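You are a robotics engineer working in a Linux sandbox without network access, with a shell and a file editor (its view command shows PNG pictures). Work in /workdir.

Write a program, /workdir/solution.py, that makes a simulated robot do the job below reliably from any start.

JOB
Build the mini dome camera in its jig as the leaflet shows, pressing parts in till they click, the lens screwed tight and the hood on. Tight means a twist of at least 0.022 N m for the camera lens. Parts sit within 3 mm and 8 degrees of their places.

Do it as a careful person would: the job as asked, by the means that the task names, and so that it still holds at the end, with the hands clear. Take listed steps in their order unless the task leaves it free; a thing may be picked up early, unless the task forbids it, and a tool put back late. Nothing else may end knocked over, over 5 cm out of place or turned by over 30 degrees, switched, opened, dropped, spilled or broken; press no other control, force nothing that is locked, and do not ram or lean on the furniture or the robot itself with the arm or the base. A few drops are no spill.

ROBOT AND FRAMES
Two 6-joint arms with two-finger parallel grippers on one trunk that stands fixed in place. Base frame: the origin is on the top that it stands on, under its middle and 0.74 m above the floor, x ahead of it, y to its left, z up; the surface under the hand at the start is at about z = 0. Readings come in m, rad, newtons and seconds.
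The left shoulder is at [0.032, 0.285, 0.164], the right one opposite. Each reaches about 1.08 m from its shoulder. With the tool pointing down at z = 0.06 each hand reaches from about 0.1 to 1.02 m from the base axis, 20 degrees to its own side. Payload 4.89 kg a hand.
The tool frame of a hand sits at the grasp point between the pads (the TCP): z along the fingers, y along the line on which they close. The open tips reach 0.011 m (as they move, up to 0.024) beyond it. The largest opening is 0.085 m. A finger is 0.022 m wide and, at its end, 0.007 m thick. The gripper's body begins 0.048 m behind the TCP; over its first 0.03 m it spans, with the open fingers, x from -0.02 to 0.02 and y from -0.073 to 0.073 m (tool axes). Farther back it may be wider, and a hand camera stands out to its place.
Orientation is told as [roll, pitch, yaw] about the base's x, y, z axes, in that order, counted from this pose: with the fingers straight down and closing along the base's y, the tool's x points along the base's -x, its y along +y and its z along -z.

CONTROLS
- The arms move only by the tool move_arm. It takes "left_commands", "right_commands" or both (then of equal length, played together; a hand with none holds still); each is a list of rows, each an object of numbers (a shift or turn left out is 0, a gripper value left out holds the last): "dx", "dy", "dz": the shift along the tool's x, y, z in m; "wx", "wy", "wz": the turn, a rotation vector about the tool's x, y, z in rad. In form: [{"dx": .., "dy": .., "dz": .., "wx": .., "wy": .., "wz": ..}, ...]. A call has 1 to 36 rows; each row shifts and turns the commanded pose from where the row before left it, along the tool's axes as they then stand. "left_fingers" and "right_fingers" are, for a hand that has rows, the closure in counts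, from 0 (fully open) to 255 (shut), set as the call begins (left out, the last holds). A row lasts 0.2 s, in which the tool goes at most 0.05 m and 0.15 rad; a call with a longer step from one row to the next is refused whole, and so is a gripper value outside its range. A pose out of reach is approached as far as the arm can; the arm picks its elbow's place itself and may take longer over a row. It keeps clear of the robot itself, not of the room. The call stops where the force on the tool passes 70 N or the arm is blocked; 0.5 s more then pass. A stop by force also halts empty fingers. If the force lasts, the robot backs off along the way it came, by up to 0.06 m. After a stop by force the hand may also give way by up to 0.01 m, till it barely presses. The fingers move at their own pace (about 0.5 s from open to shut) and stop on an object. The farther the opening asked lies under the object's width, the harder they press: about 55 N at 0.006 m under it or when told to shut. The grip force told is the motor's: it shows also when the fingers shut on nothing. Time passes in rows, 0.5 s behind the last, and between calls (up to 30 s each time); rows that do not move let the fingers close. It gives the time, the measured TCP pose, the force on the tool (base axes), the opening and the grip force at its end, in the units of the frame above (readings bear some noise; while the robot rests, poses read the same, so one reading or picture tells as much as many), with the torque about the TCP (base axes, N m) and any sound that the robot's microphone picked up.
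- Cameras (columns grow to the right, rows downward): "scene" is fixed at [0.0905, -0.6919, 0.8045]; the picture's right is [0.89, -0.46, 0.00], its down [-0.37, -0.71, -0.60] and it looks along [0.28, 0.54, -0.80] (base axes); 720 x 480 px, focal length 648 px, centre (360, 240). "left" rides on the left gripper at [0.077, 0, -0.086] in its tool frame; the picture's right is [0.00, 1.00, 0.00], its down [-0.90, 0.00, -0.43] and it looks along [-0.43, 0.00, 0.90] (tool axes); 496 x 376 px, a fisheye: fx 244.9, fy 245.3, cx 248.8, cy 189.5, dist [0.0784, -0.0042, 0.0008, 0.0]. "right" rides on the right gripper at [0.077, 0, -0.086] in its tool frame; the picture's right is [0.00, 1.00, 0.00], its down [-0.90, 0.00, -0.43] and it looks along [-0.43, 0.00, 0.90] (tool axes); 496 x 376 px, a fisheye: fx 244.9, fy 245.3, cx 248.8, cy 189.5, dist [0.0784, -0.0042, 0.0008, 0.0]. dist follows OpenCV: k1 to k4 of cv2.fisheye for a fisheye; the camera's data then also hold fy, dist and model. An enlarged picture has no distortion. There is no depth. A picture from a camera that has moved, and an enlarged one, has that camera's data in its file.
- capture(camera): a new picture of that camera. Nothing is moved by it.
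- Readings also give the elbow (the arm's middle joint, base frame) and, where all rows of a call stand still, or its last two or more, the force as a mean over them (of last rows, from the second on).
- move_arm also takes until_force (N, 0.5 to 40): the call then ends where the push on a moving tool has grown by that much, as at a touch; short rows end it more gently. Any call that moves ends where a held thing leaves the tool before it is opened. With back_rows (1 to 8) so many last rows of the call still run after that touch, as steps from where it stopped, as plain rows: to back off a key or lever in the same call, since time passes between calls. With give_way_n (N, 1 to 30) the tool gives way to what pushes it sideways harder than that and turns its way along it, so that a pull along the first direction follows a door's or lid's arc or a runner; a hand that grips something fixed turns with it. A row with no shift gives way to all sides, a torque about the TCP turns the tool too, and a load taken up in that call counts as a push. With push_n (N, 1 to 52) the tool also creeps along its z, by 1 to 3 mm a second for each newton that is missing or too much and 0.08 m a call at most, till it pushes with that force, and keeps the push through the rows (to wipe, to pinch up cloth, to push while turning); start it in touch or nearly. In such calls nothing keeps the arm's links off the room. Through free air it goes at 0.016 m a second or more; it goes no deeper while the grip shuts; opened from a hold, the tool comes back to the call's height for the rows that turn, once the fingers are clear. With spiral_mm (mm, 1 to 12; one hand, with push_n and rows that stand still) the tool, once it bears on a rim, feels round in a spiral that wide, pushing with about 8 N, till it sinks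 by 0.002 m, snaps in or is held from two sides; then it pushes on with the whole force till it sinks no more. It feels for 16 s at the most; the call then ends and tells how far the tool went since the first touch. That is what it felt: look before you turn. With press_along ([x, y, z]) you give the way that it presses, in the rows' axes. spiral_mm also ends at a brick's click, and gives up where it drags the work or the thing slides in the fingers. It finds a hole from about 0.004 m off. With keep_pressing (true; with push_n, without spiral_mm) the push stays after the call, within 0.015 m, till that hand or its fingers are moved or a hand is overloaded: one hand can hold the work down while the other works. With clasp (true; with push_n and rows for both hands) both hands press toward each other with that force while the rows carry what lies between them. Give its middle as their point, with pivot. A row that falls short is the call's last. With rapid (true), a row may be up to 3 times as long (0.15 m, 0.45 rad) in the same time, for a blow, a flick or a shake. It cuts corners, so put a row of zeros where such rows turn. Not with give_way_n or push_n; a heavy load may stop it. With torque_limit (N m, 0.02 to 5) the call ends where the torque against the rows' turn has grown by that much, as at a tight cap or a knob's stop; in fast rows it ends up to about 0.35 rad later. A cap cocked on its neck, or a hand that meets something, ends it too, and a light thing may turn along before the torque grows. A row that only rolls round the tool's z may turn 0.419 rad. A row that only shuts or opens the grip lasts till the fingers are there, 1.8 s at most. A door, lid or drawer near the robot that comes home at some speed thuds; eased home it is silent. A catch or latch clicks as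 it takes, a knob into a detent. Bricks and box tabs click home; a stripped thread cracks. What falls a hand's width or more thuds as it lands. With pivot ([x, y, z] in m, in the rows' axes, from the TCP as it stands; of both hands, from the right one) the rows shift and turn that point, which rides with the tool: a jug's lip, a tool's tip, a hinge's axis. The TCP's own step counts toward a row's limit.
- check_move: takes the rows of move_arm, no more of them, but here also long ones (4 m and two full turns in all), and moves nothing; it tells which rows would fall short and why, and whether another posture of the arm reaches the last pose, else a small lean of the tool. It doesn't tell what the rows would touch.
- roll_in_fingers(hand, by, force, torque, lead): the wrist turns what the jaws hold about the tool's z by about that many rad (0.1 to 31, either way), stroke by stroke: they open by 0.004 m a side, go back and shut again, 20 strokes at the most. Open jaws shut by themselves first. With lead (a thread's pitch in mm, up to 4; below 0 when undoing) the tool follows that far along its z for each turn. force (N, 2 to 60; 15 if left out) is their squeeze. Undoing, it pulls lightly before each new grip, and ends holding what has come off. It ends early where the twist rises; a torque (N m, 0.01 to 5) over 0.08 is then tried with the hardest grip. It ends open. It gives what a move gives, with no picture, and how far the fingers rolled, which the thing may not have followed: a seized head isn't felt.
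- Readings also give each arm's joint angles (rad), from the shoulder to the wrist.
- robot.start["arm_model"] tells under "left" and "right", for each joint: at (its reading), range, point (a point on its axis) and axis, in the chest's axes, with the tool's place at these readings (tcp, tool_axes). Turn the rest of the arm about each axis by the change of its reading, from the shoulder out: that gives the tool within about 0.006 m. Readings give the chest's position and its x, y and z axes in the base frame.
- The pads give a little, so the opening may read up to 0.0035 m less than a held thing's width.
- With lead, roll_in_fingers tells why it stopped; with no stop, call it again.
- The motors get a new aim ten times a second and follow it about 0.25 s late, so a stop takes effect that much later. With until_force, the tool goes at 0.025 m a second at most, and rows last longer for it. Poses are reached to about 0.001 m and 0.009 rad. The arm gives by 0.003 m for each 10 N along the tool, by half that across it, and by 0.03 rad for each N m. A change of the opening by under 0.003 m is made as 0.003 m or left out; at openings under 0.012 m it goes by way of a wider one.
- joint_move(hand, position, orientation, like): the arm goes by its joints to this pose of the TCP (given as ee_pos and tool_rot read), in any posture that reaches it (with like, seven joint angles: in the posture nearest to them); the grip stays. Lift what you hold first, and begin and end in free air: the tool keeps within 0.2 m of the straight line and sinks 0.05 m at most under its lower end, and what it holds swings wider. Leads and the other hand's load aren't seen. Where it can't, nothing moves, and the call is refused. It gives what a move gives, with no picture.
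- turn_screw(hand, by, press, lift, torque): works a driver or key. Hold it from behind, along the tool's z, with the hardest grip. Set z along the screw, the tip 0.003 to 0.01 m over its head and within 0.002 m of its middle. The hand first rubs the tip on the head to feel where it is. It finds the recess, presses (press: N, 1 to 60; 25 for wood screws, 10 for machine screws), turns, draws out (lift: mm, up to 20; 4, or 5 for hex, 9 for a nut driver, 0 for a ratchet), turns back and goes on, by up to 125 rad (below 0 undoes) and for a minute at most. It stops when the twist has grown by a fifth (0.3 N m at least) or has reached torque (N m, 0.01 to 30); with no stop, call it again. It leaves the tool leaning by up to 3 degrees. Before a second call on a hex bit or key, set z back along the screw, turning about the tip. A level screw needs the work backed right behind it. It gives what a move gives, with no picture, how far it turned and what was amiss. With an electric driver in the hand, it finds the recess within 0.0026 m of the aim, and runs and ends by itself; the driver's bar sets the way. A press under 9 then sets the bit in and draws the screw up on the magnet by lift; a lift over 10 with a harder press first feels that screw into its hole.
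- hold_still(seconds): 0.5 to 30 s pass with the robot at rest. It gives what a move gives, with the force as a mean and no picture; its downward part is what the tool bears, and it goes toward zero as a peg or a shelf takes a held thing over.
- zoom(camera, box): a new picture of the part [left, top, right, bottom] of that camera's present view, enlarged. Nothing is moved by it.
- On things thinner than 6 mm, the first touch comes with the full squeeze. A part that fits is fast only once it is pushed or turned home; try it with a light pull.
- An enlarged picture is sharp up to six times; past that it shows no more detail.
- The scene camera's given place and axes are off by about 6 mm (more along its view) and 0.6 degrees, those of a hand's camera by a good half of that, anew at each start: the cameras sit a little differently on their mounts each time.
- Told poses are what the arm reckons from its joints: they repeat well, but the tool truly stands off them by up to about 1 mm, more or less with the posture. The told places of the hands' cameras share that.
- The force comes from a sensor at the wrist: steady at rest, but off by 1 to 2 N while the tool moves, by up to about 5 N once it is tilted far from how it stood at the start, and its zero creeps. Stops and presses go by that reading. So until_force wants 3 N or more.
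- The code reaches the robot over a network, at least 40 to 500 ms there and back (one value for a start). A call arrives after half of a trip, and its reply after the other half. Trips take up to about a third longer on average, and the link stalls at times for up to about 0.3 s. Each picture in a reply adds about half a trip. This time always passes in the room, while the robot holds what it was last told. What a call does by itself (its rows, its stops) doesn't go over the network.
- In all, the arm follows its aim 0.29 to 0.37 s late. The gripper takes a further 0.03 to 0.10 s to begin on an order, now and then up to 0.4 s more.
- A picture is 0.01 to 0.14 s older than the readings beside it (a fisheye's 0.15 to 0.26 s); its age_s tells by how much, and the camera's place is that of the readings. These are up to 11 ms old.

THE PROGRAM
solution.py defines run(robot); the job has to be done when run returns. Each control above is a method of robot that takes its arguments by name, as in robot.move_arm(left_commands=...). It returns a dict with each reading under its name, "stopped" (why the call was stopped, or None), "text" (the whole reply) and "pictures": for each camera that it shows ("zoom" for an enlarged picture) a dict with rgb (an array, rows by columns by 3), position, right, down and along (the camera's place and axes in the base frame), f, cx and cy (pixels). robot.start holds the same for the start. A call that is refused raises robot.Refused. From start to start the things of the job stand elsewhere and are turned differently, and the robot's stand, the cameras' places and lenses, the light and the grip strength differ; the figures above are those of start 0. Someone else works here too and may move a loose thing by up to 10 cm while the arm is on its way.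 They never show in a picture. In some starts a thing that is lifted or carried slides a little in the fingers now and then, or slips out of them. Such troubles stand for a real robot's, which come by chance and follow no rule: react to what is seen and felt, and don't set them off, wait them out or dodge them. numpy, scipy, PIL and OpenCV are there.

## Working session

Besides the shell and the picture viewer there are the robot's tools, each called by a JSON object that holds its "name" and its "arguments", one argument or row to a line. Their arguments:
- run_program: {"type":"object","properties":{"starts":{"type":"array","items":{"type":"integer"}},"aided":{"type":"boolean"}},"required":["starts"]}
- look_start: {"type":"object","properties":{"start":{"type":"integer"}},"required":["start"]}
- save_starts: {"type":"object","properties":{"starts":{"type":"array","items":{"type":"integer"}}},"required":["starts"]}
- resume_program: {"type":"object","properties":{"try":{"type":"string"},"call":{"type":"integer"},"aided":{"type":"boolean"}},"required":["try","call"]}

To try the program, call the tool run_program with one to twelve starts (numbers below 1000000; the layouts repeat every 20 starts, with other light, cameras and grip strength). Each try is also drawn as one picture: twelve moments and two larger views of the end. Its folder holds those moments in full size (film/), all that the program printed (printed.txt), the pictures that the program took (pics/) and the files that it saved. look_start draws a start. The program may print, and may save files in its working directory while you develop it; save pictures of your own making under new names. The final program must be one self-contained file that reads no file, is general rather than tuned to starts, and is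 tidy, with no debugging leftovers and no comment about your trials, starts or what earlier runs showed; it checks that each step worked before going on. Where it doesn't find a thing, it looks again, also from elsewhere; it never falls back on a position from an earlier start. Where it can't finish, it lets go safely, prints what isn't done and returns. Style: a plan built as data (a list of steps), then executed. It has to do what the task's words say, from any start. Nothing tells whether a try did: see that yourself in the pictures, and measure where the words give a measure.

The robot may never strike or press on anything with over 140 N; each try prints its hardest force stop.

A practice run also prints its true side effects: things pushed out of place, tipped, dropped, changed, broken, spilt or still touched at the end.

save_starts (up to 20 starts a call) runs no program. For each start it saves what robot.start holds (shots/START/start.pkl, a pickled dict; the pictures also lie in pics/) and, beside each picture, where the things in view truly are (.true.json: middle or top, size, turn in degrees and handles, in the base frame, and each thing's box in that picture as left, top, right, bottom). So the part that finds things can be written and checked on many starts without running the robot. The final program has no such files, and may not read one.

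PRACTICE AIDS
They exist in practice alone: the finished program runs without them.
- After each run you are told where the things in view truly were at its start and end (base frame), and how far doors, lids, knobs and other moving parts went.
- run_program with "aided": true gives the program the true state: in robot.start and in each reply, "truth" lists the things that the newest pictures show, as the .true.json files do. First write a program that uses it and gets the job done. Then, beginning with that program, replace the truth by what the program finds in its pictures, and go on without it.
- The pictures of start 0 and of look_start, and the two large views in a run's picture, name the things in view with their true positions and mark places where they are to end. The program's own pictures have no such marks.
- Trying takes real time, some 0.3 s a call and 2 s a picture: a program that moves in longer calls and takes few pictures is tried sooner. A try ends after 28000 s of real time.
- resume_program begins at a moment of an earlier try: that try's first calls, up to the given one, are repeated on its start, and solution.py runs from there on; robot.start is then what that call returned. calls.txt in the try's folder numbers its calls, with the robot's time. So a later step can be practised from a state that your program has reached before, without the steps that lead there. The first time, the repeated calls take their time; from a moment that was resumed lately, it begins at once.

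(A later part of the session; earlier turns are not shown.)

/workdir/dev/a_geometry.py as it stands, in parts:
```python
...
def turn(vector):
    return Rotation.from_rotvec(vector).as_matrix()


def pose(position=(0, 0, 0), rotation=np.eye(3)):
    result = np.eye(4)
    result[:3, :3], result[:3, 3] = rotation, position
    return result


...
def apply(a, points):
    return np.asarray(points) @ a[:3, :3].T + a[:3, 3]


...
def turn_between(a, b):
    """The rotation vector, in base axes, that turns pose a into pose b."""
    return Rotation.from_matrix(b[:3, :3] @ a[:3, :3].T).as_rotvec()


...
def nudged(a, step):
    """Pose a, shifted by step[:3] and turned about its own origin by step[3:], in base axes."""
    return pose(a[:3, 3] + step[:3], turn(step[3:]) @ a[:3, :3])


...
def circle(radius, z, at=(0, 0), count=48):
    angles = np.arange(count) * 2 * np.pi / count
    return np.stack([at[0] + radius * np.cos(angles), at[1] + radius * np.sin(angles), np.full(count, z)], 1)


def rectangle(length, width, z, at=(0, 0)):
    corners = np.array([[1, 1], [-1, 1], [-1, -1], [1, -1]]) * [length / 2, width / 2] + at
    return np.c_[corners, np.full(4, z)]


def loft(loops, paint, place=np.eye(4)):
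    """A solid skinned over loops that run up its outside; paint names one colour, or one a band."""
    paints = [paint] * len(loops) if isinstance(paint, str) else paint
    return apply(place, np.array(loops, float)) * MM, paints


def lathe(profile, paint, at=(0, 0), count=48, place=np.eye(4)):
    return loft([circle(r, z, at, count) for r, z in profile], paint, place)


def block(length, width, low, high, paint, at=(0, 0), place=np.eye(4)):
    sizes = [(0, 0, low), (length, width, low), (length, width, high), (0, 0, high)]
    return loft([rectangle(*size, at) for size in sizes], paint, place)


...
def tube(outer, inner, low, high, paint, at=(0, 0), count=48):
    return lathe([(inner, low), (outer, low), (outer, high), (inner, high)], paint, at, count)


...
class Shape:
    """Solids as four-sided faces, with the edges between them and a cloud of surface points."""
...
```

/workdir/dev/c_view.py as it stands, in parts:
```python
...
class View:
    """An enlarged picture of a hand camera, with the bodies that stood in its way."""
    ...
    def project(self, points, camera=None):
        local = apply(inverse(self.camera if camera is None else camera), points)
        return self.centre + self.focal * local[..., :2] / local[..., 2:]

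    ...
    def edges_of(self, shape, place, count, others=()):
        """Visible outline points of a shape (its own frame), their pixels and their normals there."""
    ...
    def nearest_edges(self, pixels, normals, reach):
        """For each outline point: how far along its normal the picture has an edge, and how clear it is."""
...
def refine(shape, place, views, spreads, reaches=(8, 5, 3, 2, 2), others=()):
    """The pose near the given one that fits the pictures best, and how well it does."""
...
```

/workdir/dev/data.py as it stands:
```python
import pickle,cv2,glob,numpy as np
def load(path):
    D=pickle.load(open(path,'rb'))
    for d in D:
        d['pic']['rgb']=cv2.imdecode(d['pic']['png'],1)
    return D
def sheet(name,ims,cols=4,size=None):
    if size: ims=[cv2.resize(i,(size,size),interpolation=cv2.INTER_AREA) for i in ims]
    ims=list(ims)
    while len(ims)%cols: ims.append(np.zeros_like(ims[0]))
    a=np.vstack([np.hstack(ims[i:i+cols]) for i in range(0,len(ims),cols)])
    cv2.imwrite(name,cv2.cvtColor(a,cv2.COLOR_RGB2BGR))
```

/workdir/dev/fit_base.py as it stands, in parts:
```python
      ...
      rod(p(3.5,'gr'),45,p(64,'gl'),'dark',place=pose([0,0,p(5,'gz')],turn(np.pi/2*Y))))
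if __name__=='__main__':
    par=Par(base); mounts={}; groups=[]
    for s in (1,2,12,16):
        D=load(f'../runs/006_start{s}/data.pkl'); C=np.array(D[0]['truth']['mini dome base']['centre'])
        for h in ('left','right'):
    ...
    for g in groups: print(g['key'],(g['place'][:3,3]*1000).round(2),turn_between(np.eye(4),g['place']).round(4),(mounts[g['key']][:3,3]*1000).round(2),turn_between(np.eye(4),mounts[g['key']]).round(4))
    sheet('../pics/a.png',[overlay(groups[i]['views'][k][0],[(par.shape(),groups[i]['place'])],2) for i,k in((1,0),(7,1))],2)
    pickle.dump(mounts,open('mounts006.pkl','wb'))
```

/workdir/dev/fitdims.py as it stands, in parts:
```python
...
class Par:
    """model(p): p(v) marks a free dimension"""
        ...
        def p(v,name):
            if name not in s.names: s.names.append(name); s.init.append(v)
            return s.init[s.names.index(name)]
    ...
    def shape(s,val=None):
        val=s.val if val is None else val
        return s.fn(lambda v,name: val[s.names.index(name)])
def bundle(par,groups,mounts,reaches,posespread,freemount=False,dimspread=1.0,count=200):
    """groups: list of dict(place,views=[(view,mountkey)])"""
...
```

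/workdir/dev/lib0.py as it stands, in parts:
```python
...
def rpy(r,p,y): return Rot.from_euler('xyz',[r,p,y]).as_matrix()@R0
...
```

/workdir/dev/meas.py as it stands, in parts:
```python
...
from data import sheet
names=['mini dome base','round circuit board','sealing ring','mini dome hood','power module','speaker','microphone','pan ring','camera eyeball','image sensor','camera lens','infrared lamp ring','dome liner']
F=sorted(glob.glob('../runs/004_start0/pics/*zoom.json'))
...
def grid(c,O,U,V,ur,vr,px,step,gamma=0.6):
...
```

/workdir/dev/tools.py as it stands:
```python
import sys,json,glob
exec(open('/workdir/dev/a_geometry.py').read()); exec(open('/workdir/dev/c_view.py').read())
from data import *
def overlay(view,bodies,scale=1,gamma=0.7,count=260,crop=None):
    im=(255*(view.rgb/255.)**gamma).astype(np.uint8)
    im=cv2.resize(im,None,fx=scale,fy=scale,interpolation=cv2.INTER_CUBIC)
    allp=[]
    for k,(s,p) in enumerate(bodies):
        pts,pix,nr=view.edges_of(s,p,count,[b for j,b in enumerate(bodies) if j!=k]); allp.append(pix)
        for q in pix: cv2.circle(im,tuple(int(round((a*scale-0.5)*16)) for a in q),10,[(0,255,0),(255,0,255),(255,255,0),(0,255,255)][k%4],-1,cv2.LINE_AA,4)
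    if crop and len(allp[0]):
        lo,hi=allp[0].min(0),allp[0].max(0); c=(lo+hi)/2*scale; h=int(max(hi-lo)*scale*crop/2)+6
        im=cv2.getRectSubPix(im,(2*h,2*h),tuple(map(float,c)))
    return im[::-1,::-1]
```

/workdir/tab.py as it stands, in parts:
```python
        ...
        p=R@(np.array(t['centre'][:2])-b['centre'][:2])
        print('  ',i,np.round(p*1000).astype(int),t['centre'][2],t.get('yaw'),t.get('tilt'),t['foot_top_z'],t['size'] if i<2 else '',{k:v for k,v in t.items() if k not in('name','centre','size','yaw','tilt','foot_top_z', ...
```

View /workdir/pics/a.png

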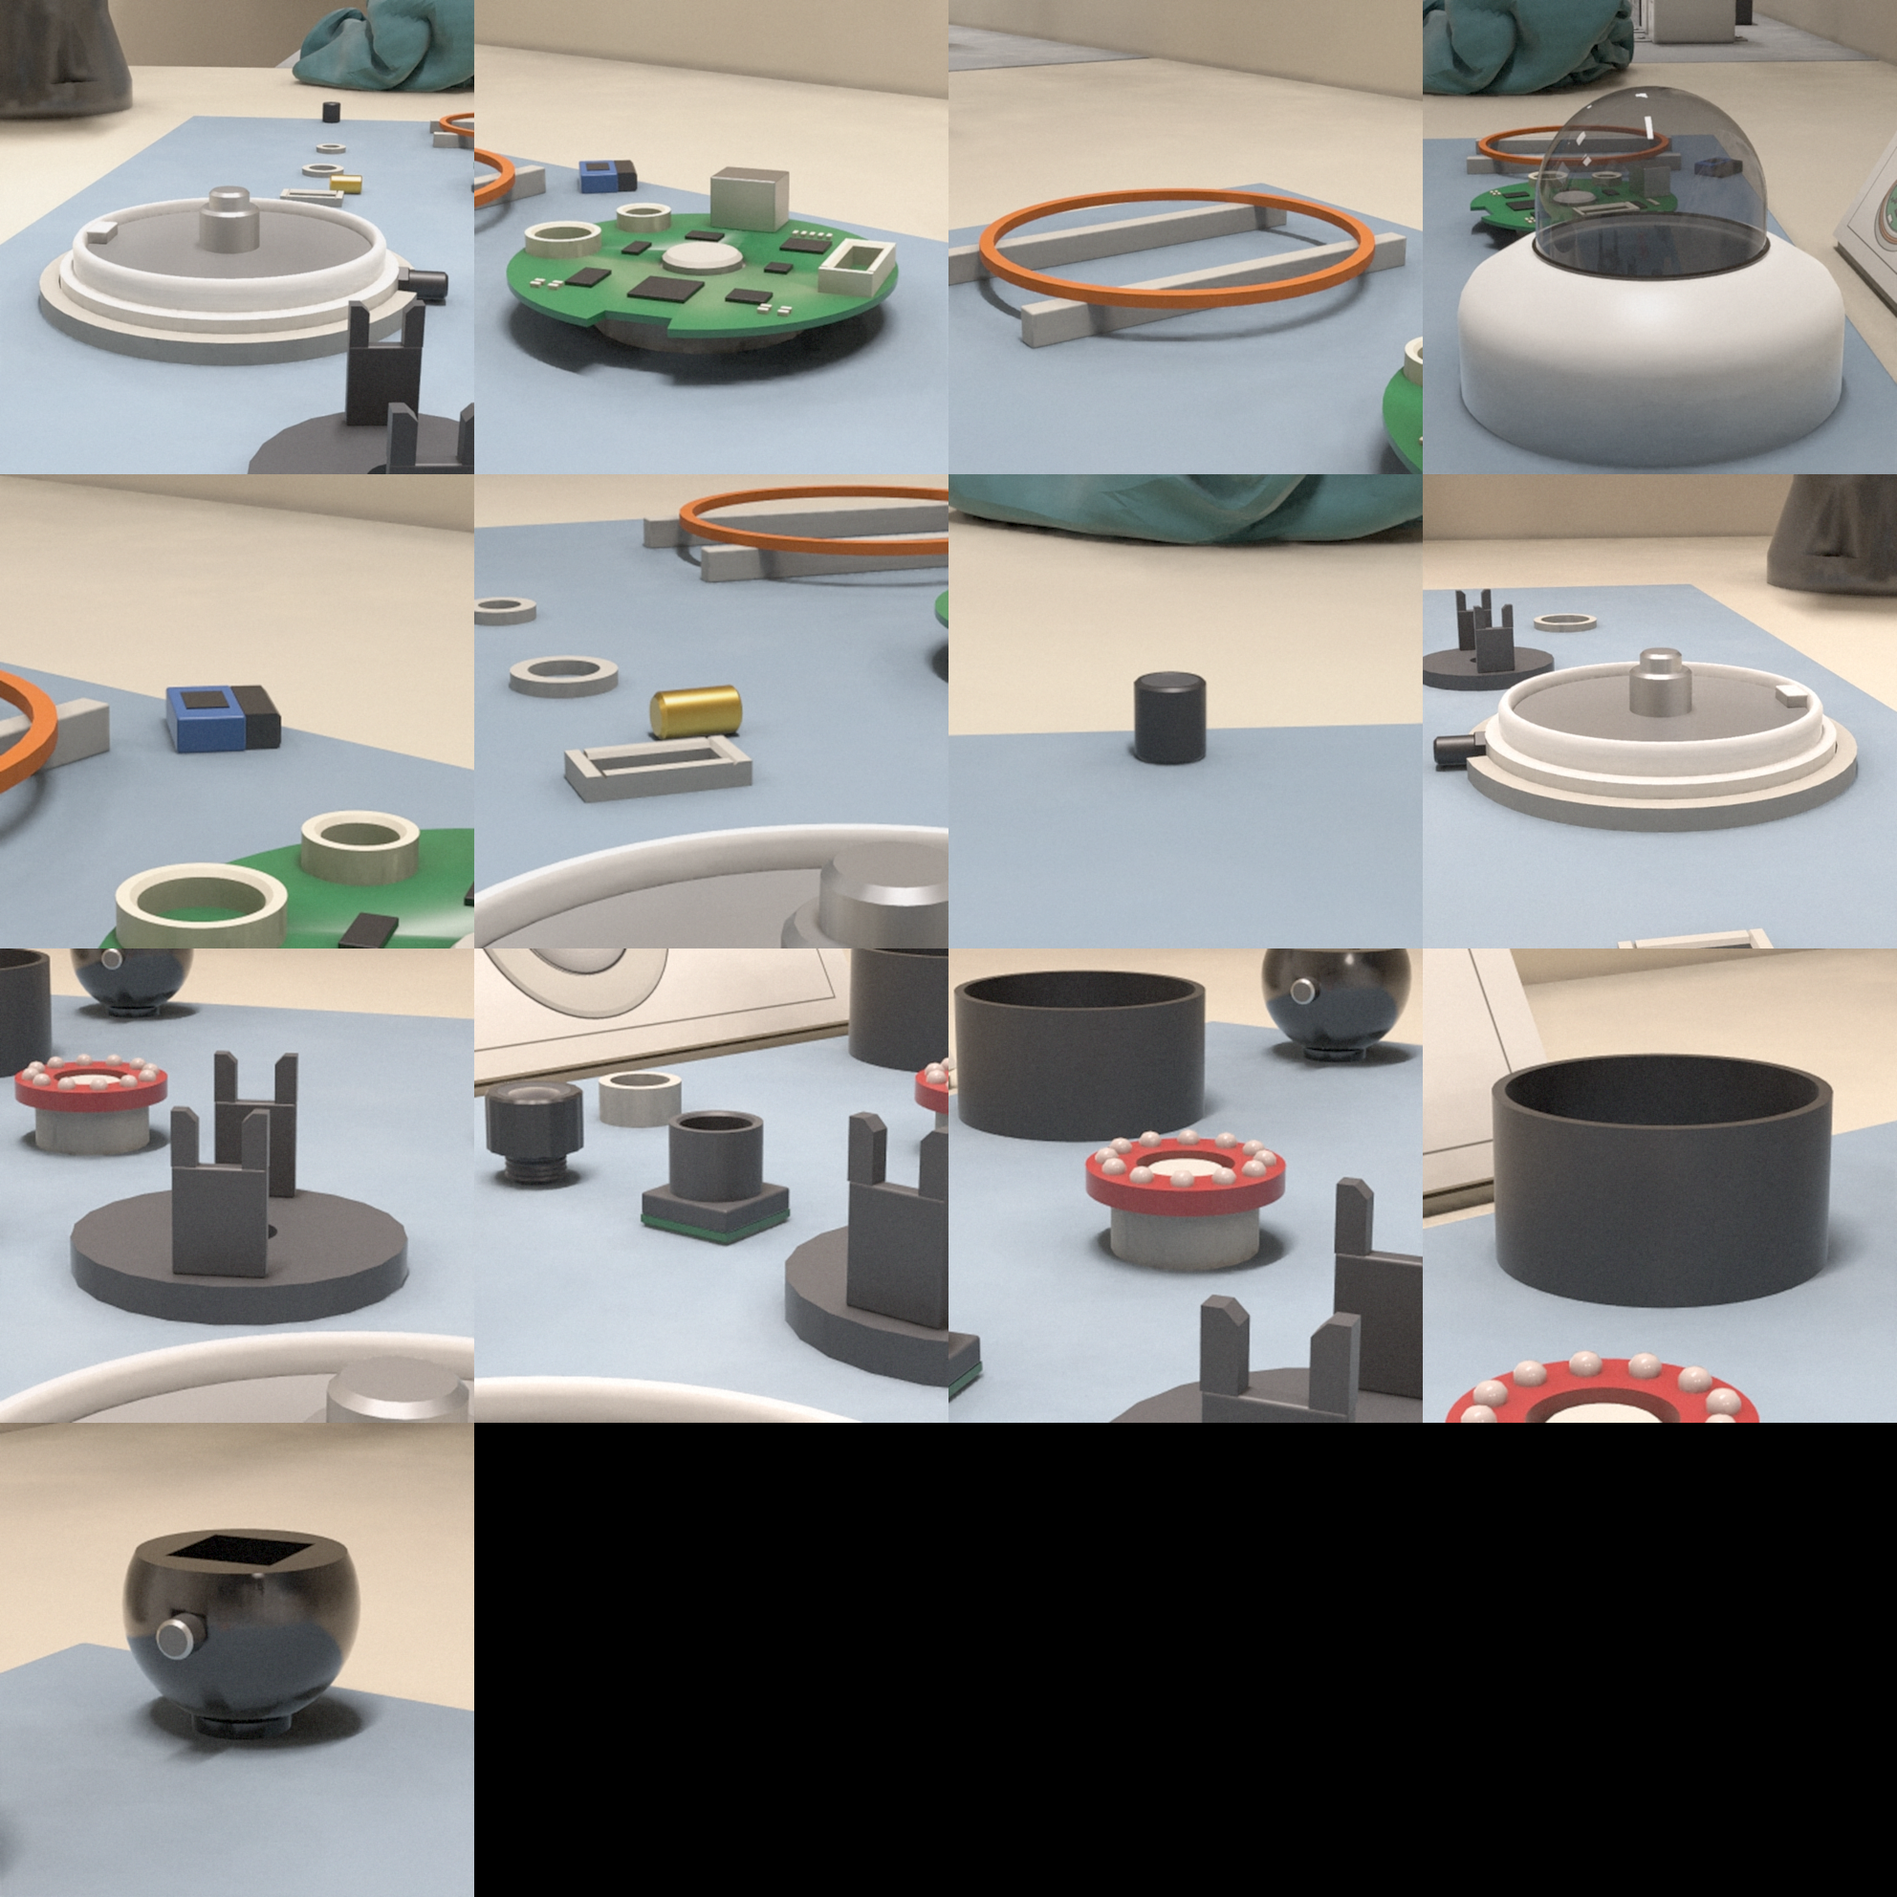

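```bash
cd /workdir/dev
cat > fit_all.py <<'E'
from fitdims import *
from fit_base import base
import pickle
from numpy.lib.stride_tricks import sliding_window_view as swv
def shift2d(v,sh,place,W=45):
    g=np.stack([cv2.Sobel(v.tone,-1,1,0),cv2.Sobel(v.tone,-1,0,1)])/8
    a=(g[0]**2-g[1]**2).sum(2); b=2*(g[0]*g[1]).sum(2); m=np.hypot(a,b)+1e-9
    s=m/(m+(4*v.grain)**2)*m/cv2.dilate(m,np.ones((3,3)))
    R=np.stack([np.pad(cv2.GaussianBlur(cv2.dilate((s*np.maximum(0,(a*np.cos(k*np.pi/4)+b*np.sin(k*np.pi/4))/m)**2).astype('f'),np.ones((3,3))),(0,0),1.5),W) for k in range(8)])
    pts,pix,nr=v.edges_of(sh,place,150); k=np.round(np.arctan2(nr[:,1],nr[:,0])/np.pi*8).astype(int)%8; q=pix.astype(int)
    S=swv(R,(2*W+1,2*W+1),(1,2))[k,q[:,1],q[:,0]].mean(0)
    return np.array(np.unravel_index(S.argmax(),S.shape))[::-1]-W
def board(p):
    R=p(41,'R'); a=np.radians(np.r_[np.linspace(-168.5,168.5,46),168.5,-168.5]); t=p(2,'t')
    rim=np.c_[R*np.cos(a),R*np.sin(a)]; rim[-2:]=[[p(-35.5,'nx'),p(7,'ny')],[p(-35.5,'nx'),-p(7,'ny')]]
    a[-2:]=np.radians([176,-176]); hole=p(9.5,'h')*np.c_[np.cos(a),np.sin(a)]
    L=[np.c_[l,np.full(48,z)] for l,z in((hole,0),(rim,0),(rim,t),(hole,t))]
    sock=lambda k,ro,ri,at:lathe([(p(ri,k+'i'),t),(p(ro,k+'o'),t),(p(ro,k+'o'),p(6.5,k+'z')),(p(ri+.7,k+'c'),p(6.5,k+'z')),(p(ri,k+'i'),p(5.7,k+'zc'))],'cream',at,24)
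    at=(0,p(-34,'my'))
    ms=loft([rectangle(*s,at) for s in[(p(19.4,'mil'),p(6.4,'miw'),t),(p(23.2,'mol'),p(11,'mow'),t),(p(23.2,'mol'),p(11,'mow'),p(7.5,'mz')),(p(20.8,'mcl'),p(7.8,'mcw'),p(7.5,'mz')),(p(19.4,'mil'),p(6.4,'miw'),p(6.7,'mzc'))]],'cream')
    chips=[block(l,w,t,p(3.2,'cz'),'dark',(x,y)) for x,y,l,w in[(-21,0,12,12),(-19,18,10,6),(4,17,8,4),(18,6,5,8),(18,-18,8,10),(0,-17,5,5),(-20,-17,6,8)]]
    return Shape(loft(L,'green'),sock('s',8.6,6.4,(0,p(33,'sy'))),sock('u',6.6,4.3,(p(23.4,'ux'),p(23.4,'uy'))),ms,block(p(12,'kl'),p(16,'kw'),t,p(14,'kz'),'metal',(p(34,'kx'),0)),*chips)
def ring(p): return Shape(tube(p(49.5,'o'),p(46.3,'i'),0,p(3,'h'),'orange'))
def hood(p):
    r,zc=p(29.5,'br'),p(47.5,'bz')
    return Shape(lathe([(46.5,0),(p(49.5,'R'),0),(p(49.5,'R'),p(24,'z1')),(p(48.3,'r2'),28),(p(45.5,'r3'),31),(p(31,'r4'),p(40,'z4')),(p(29.7,'r5'),p(40,'z4')),(46.5,24)],'white'))
def module(p):
    l,w=p(18.8,'l'),p(5.6,'w')
    return Shape(loft([rectangle(*s) for s in[(0,0,0),(l-p(1.4,'c'),w-p(1.4,'c'),0),(l,w,p(.8,'cz')),(l,w,p(7,'z')),(0,0,p(7,'z'))]],'dark'),block(p(20,'L'),p(6,'W'),p(7,'z'),p(17,'H'),'blue'),block(p(10,'cl'),p(6,'W')+p(.4,'cw'),p(9,'c0'),p(15.3,'c1'),'dark'))
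def can(r,h,paint):
    return lambda p:Shape(lathe([(0,0),(p(r-.7,'rb'),0),(p(r,'r'),p(.8,'zb')),(p(r,'r'),p(h-.6,'zt')),(p(r-.6,'rt'),p(h,'h')),(0,p(h,'h'))],paint,count=24))
def pan(p):
    t=p(5.5,'t'); S=[tube(p(26,'R'),p(5.9,'h'),0,t,'dark',count=24)]
    w,g,th,z=p(13,'w'),p(6.6,'g'),p(2.5,'th'),p(21.5,'z')
    for s in(1,-1):
        y=s*p(21.5,'y'); S.append(block(w,th,t,z,'dark',(0,y)))
        for k in(1,-1):
            pw=(w-g)/2; c=p(1.5,'c')
            S.append(loft([rectangle(0,0,z,(k*(w-pw)/2,y)),rectangle(pw,th,z,(k*(w-pw)/2,y)),rectangle(pw,th,p(29.3,'zc'),(k*(w-pw)/2,y)),rectangle(pw-c,th,p(31,'H'),(k*(w-pw+c)/2,y)),rectangle(0,0,p(31,'H'),(k*(w-pw+c)/2,y))],'dark'))
    return Shape(*S)
def eye(p):
    R,zc,H,f=p(19,'R'),p(20.3,'zc'),p(29,'H'),p(8,'f')
    lat=np.linspace(-np.arccos(f/R),np.arcsin((H-zc)/R),9)
    L=[circle(0,0),circle(f,0)]+[circle(R*np.cos(a),zc+R*np.sin(a)) for a in lat]
    sq=circle(1,0); sq=sq/np.abs(sq).max(1)[:,None]*p(8.8,'s')
    L+=[sq+[0,0,H],sq+[0,0,p(22,'d')],circle(0,p(22,'d'))]
    tr=[lathe([(0,17),(p(3,'tr'),17),(p(3,'tr'),p(22.9,'tc')),(p(2.4,'tr2'),p(23.5,'tl')),(0,p(23.5,'tl'))],'metal',count=16,place=pose([0,0,p(19.5,'tz')],turn(s*np.pi/2*X))) for s in(1,-1)]
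    return Shape(loft(L,'dark'),*tr)
def sensor(p): return Shape(block(p(16.6,'s'),p(16.6,'s'),0,p(5,'t'),'dark'),tube(p(7,'o'),p(5.6,'i'),p(5,'t'),p(17,'H'),'dark',count=24))
def lens(p): return Shape(lathe([(0,0),(p(4.2,'r0'),0),(p(5,'r'),.8),(p(5,'r'),p(6,'z')),(p(8.4,'R'),p(6,'z')),(p(8.4,'R'),p(15.2,'zc')),(p(7.6,'Rc'),p(16,'H')),(p(4.4,'g'),p(16,'H')),(0,p(16,'H'))],['dark']*7+['glass']*2,count=24))
def lamp(p): return Shape(tube(p(15.5,'o'),p(7.5,'i'),0,p(4,'h'),'red'))
def liner(p): return Shape(tube(p(26.5,'o'),p(24.6,'i'),0,p(27,'h'),'dark'))
M={'mini dome base':base,'round circuit board':board,'sealing ring':ring,'mini dome hood':hood,'power module':module,'microphone':can(4,14,'gold'),'speaker':can(6,13,'dark'),'pan ring':pan,'camera eyeball':eye,'image sensor':sensor,'camera lens':lens,'infrared lamp ring':lamp,'dome liner':liner}
def tpose(n,t):
    c=np.array(t['centre']); a=np.radians(t['yaw']+90)
    if n=='mini dome base': c[0]-=0.007
    c[2]=t['foot_top_z'][0]; return pose(c,turn(a*Z))
def multi(items,mounts,reaches,freedims,first=False):
    """joint fit of poses+mounts with dims fixed"""
    keys=sorted(mounts)
    for it,reach in enumerate(reaches):
        n=6*len(keys)+6*len(items);J=[];R=[];W=[]
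        for gi,g in enumerate(items):
            sh=g['par'].shape()
            for v,k in g['views']:
                v.camera=v.told@mounts[k]
                pts,pix,nr=v.edges_of(sh,g['place'],120)
                off=shift2d(v,sh,g['place']) if first and it<2 else np.zeros(2)
                f,c=v.nearest_edges(pix+off,nr,reach); f=f+nr@off; j=np.zeros((len(pts),n))
                pr=lambda pl,cam: ((v.project(apply(pl,pts),cam)-pix)*nr).sum(1)
                for i in range(6):
                    st=np.eye(6)[i]*1e-6
                    j[:,6*len(keys)+6*gi+i]=pr(nudged(g['place'],st),v.camera)/1e-6
                    j[:,6*keys.index(k)+i]=pr(g['place'],v.told@nudged(mounts[k],st))/1e-6
                J.append(j);R.append(-f);W.append(c)
        J=np.vstack(J);R=np.concatenate(R);W=np.concatenate(W)
        sp=np.r_[np.tile([.003]*3+[.006]*3,len(keys)),np.tile([.001,.001,.0002,1e-4,1e-4,.02],len(items))]
        cur=np.r_[np.concatenate([np.r_[mounts[k][:3,3],turn_between(np.eye(4),mounts[k])] for k in keys]),np.zeros(6*len(items))]
        st=np.zeros(n)
        for q in range(8):
            w=0.02*W/(1+((R+J@st)/(0.3*reach+(20 if first and it<2 and q<3 else 0)))**2)
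            st=-np.linalg.solve(J.T@(w[:,None]*J)+np.diag(sp**-2.),J.T@(w*R)+cur/sp**2)
        for i,k in enumerate(keys): mounts[k]=nudged(mounts[k],st[6*i:6*i+6])
        for gi,g in enumerate(items): g['place']=nudged(g['place'],st[6*len(keys)+6*gi:][:6])
    for k in keys: print(k,(mounts[k][:3,3]*1000).round(2),turn_between(np.eye(4),mounts[k]).round(4))
if __name__=='__main__':
    D=load('../runs/007_start9/data.pkl'); T0=D[0]['truth']; mounts={'left':np.eye(4),'right':np.eye(4)}
    P={n:Par(f) for n,f in M.items()}; G={}
    for d in D:
        n=d['tag']
        if n in M: G.setdefault((n,d['hand']),dict(par=P[n],place=tpose(n,T0[n]),views=[],n=n))['views'].append((View(d['pic'],np.eye(4)),d['hand']))
    G['camera lens','left']['views'].append((View(D[36]['pic'],np.eye(4)),'left'))
    for n,hh in(('power module',.0085),('microphone',.007)):
        g=G[n,'right']; c=np.array(T0[n]['centre']); best=None
        for a in np.radians(np.arange(0,360,10)):
            pl=pose(c,turn(a*Z)@turn(np.pi/2*X))@pose([0,0,-hh]); g.setdefault('alts',[]).append(pl)
    use=[g for (n,h),g in G.items() if n not in('power module','microphone','mini dome hood','camera lens')]
    multi(use,mounts,[6,6,6,5,4,3],False,True)
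    for n in('power module','microphone'):
        g=G[n,'right']; vs=[v for v,k in g['views']]
        for v in vs: v.camera=v.told@mounts['right']
        g['place']=max((refine(P[n].shape(),pl,vs,[.002]*3+[.02,.02,.2]) for pl in g['alts']),key=lambda r:r[1])[0]
    for rnd in range(2):
        for n in M:
            gs=[g for (m,h),g in G.items() if m==n]
            if rnd: print(n,end=': ')
            import io,contextlib
            with contextlib.redirect_stdout(sys.stdout if rnd else io.StringIO()):
                bundle(P[n],gs,mounts,[7,5,4,3] if rnd==0 else [3,3,2,2],[.001,.001,.001]+([1e-4,1e-4,.02] if n not in('power module','microphone') else [.02]*3),dimspread=0.7)
        if rnd==0: multi(use,mounts,[4,3,3,2],False)
    for (n,h),g in G.items(): print(n,h,((g['place'][:3,3]-tpose(n,T0[n])[:3,3])*1000).round(2),end='; ')
    pickle.dump(dict(mounts=mounts,vals={n:P[n].val for n in M},places={k:g['place'] for k,g in G.items()}),open('fit9.pkl','wb'))
    ims=[overlay(g['views'][min(2,len(g['views'])-1)][0],[(g['par'].shape(),g['place'])],2,crop=1.1,count=130) for (n,h),g in G.items() if (n,h) not in(('mini dome base','right'),('sealing ring','right'))]
    sheet('../pics/a.png',ims,4,490)
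E
export OMP_NUM_THREADS=1 OPENBLAS_NUM_THREADS=1; time python3 fit_all.py
```

```text
left [ 0.74 -3.26  4.66] [-0.0012 -0.0016 -0.0003]
right [-0.76 -0.14 -3.61] [-0.0024 -0.0017 -0.0011]
left [ 0.89 -3.37  4.97] [-0.0009 -0.0023 -0.0019]
right [-0.87 -0.03 -3.78] [-0.0018 -0.0009 -0.0011]
mini dome base: support 0.772 jo=55.89 ji=50.46 jz=6.19 fr=49.91 fz=9.81 ro=45.76 rz1=16.14 ro2=45.02 rz=18.07 ri=43.19 ri2=41.96 floor=14.32 pr=8.99 pz1=25.08 pr2=7.98 pz=26.10 ur=6.02 uz=30.14 ur2=4.93 tl=7.27 tw=11.69 tz=17.73 tx=-39.95 gr=3.77 gl=63.55 gz=4.98
round circuit board: support 0.755 R=41.53 t=1.85 nx=-35.16 ny=6.79 h=9.43 my=-33.94 mil=18.82 miw=6.64 mol=22.95 mow=10.94 mz=6.91 mcl=20.45 mcw=7.66 mzc=6.07 cz=2.76 sy=32.89 si=6.40 so=8.49 sz=5.85 sc=6.41 szc=5.70 ux=23.28 uy=23.25 ui=4.42 uo=6.48 uz=5.89 uc=4.51 uzc=5.64 kl=12.00 kw=15.81 kz=13.87 kx=33.07
sealing ring: support 0.836 o=49.84 i=46.40 h=2.88
mini dome hood: support 0.594 br=29.50 bz=47.50 R=49.76 z1=24.00 r2=47.89 r3=45.22 r4=30.72 z4=40.02 r5=29.67
power module: support 0.765 l=17.99 w=5.84 c=1.63 cz=0.20 z=6.33 L=19.67 W=5.71 H=17.13 cl=10.19 cw=0.67 c0=8.12 c1=15.10
microphone: support 0.644 rb=3.11 r=3.83 zb=0.86 zt=13.63 rt=3.28 h=13.91
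speaker: support 0.62 rb=4.99 r=5.90 zb=0.32 zt=11.64 rt=5.33 h=13.29
pan ring: support 0.719 t=5.95 R=27.08 h=6.26 w=13.86 g=6.71 th=2.96 z=22.21 y=21.45 c=1.51 zc=29.31 H=30.86
camera eyeball: support 0.677 R=18.93 zc=19.89 H=28.82 f=8.02 s=8.98 d=21.84 tr=3.06 tc=22.73 tr2=2.39 tl=23.37 tz=19.84
image sensor: support 0.664 s=17.00 t=5.49 o=7.49 i=5.84 H=16.89
camera lens: support 0.708 r0=4.44 r=5.28 z=6.08 R=8.51 zc=15.20 Rc=8.53 H=15.53 g=4.52
infrared lamp ring: support 0.615 o=15.99 i=7.94 h=4.00
dome liner: support 0.606 o=26.80 i=24.79 h=26.81
mini dome base right [-0.31  0.52 -0.19]; round circuit board right [-0.61  0.77 -0.46]; sealing ring right [-0.35  0.76  0.15]; mini dome hood right [-0.17  1.   -1.39]; power module right [ 5.34 -5.78  2.96]; microphone right [-7.38  0.19  3.63]; speaker right [-0.76  0.62 -0.16]; mini dome base left [ 0.17  0.44 -0.36]; pan ring left [ 0.23  0.5  -0.2 ]; image sensor left [ 0.03  0.5  -0.02]; camera lens left [ 0.08  0.34 -0.1 ]; infrared lamp ring left [ 0.34  0.26 -0.6 ]; dome liner left [ 0.31  0.06 -0.71]; camera eyeball left [ 0.21  0.44 -0.49]; 
real	0m19.914s
user	0m18.447s
sys	0m1.404s
```

View /workdir/pics/a.png

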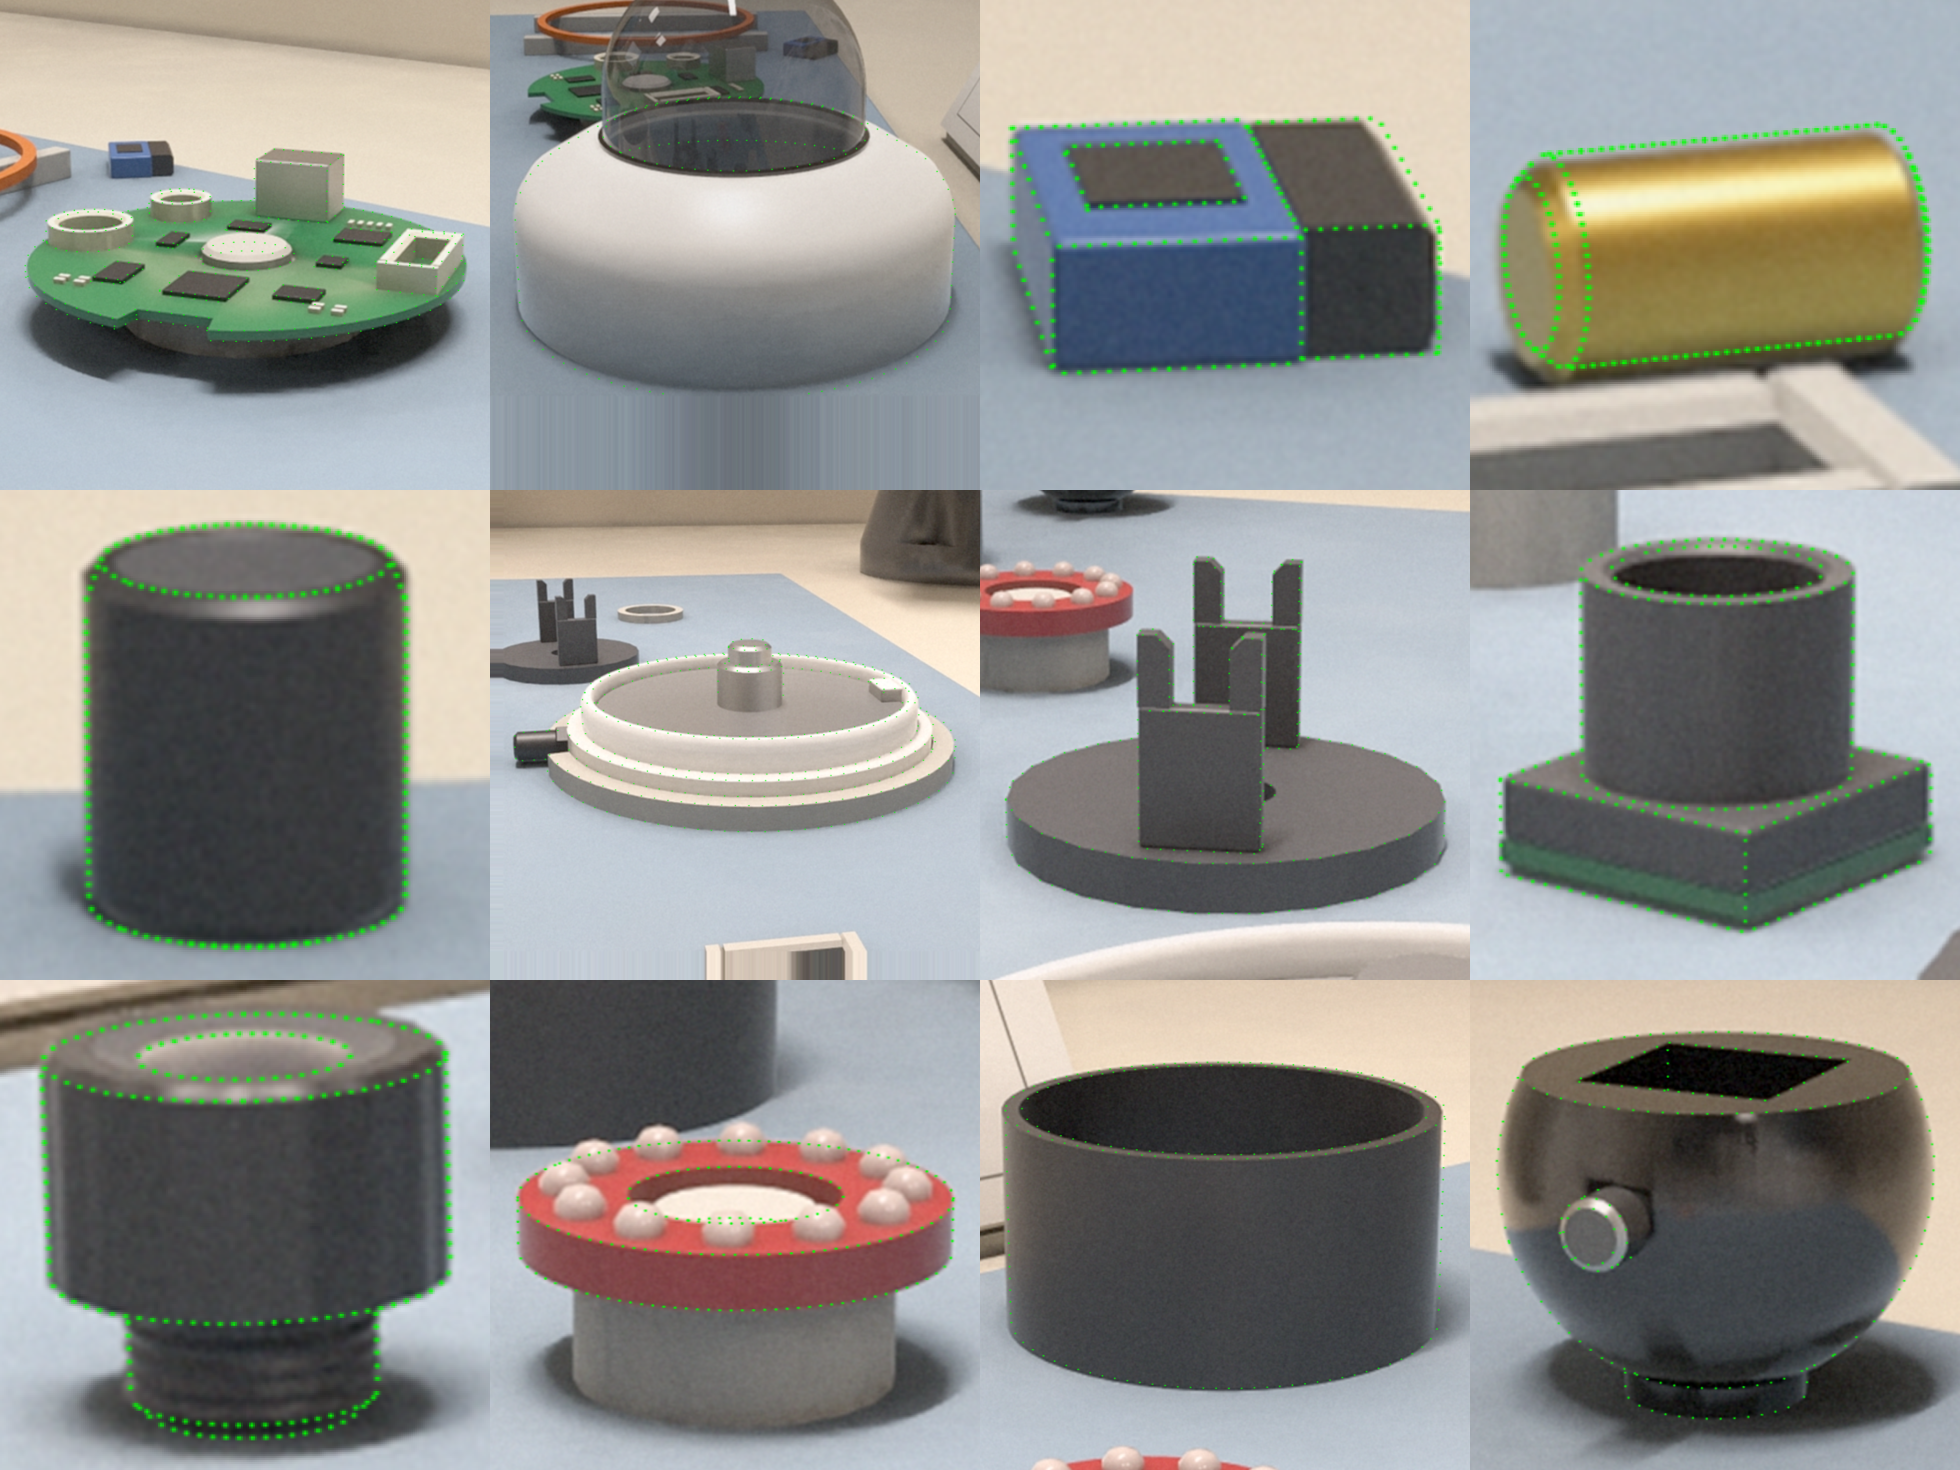

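```bash
cd /workdir/dev
cat > meas2.py <<'E'
from tools import *
from meas import grid
from lib0 import rpy
import pickle
D=load('../runs/007_start9/data.pkl'); F=pickle.load(open('fit9.pkl','rb'))
ims=[]
for d in D[:4]:
    v=View(d['pic'],F['mounts']['right']); c=dict(position=v.eye,right=v.camera[:3,0],down=v.camera[:3,1],along=v.camera[:3,2],f=v.focal,cx=v.centre[0],cy=v.centre[1],rgb=v.rgb)
    R=rpy(*d['read']['left_tool_rot']); U=R[:,0] if not ims else R[:,1]
    ims.append(grid(c,d['read']['left_ee_pos'],U,-R[:,2],(-100,100) if ims else (-70,130),(-35,165),490,10,0.5))
cv2.imwrite('../pics/a.png',np.hstack(ims)[...,::-1])
E
python3 meas2.py
```

```text
(no output)
```

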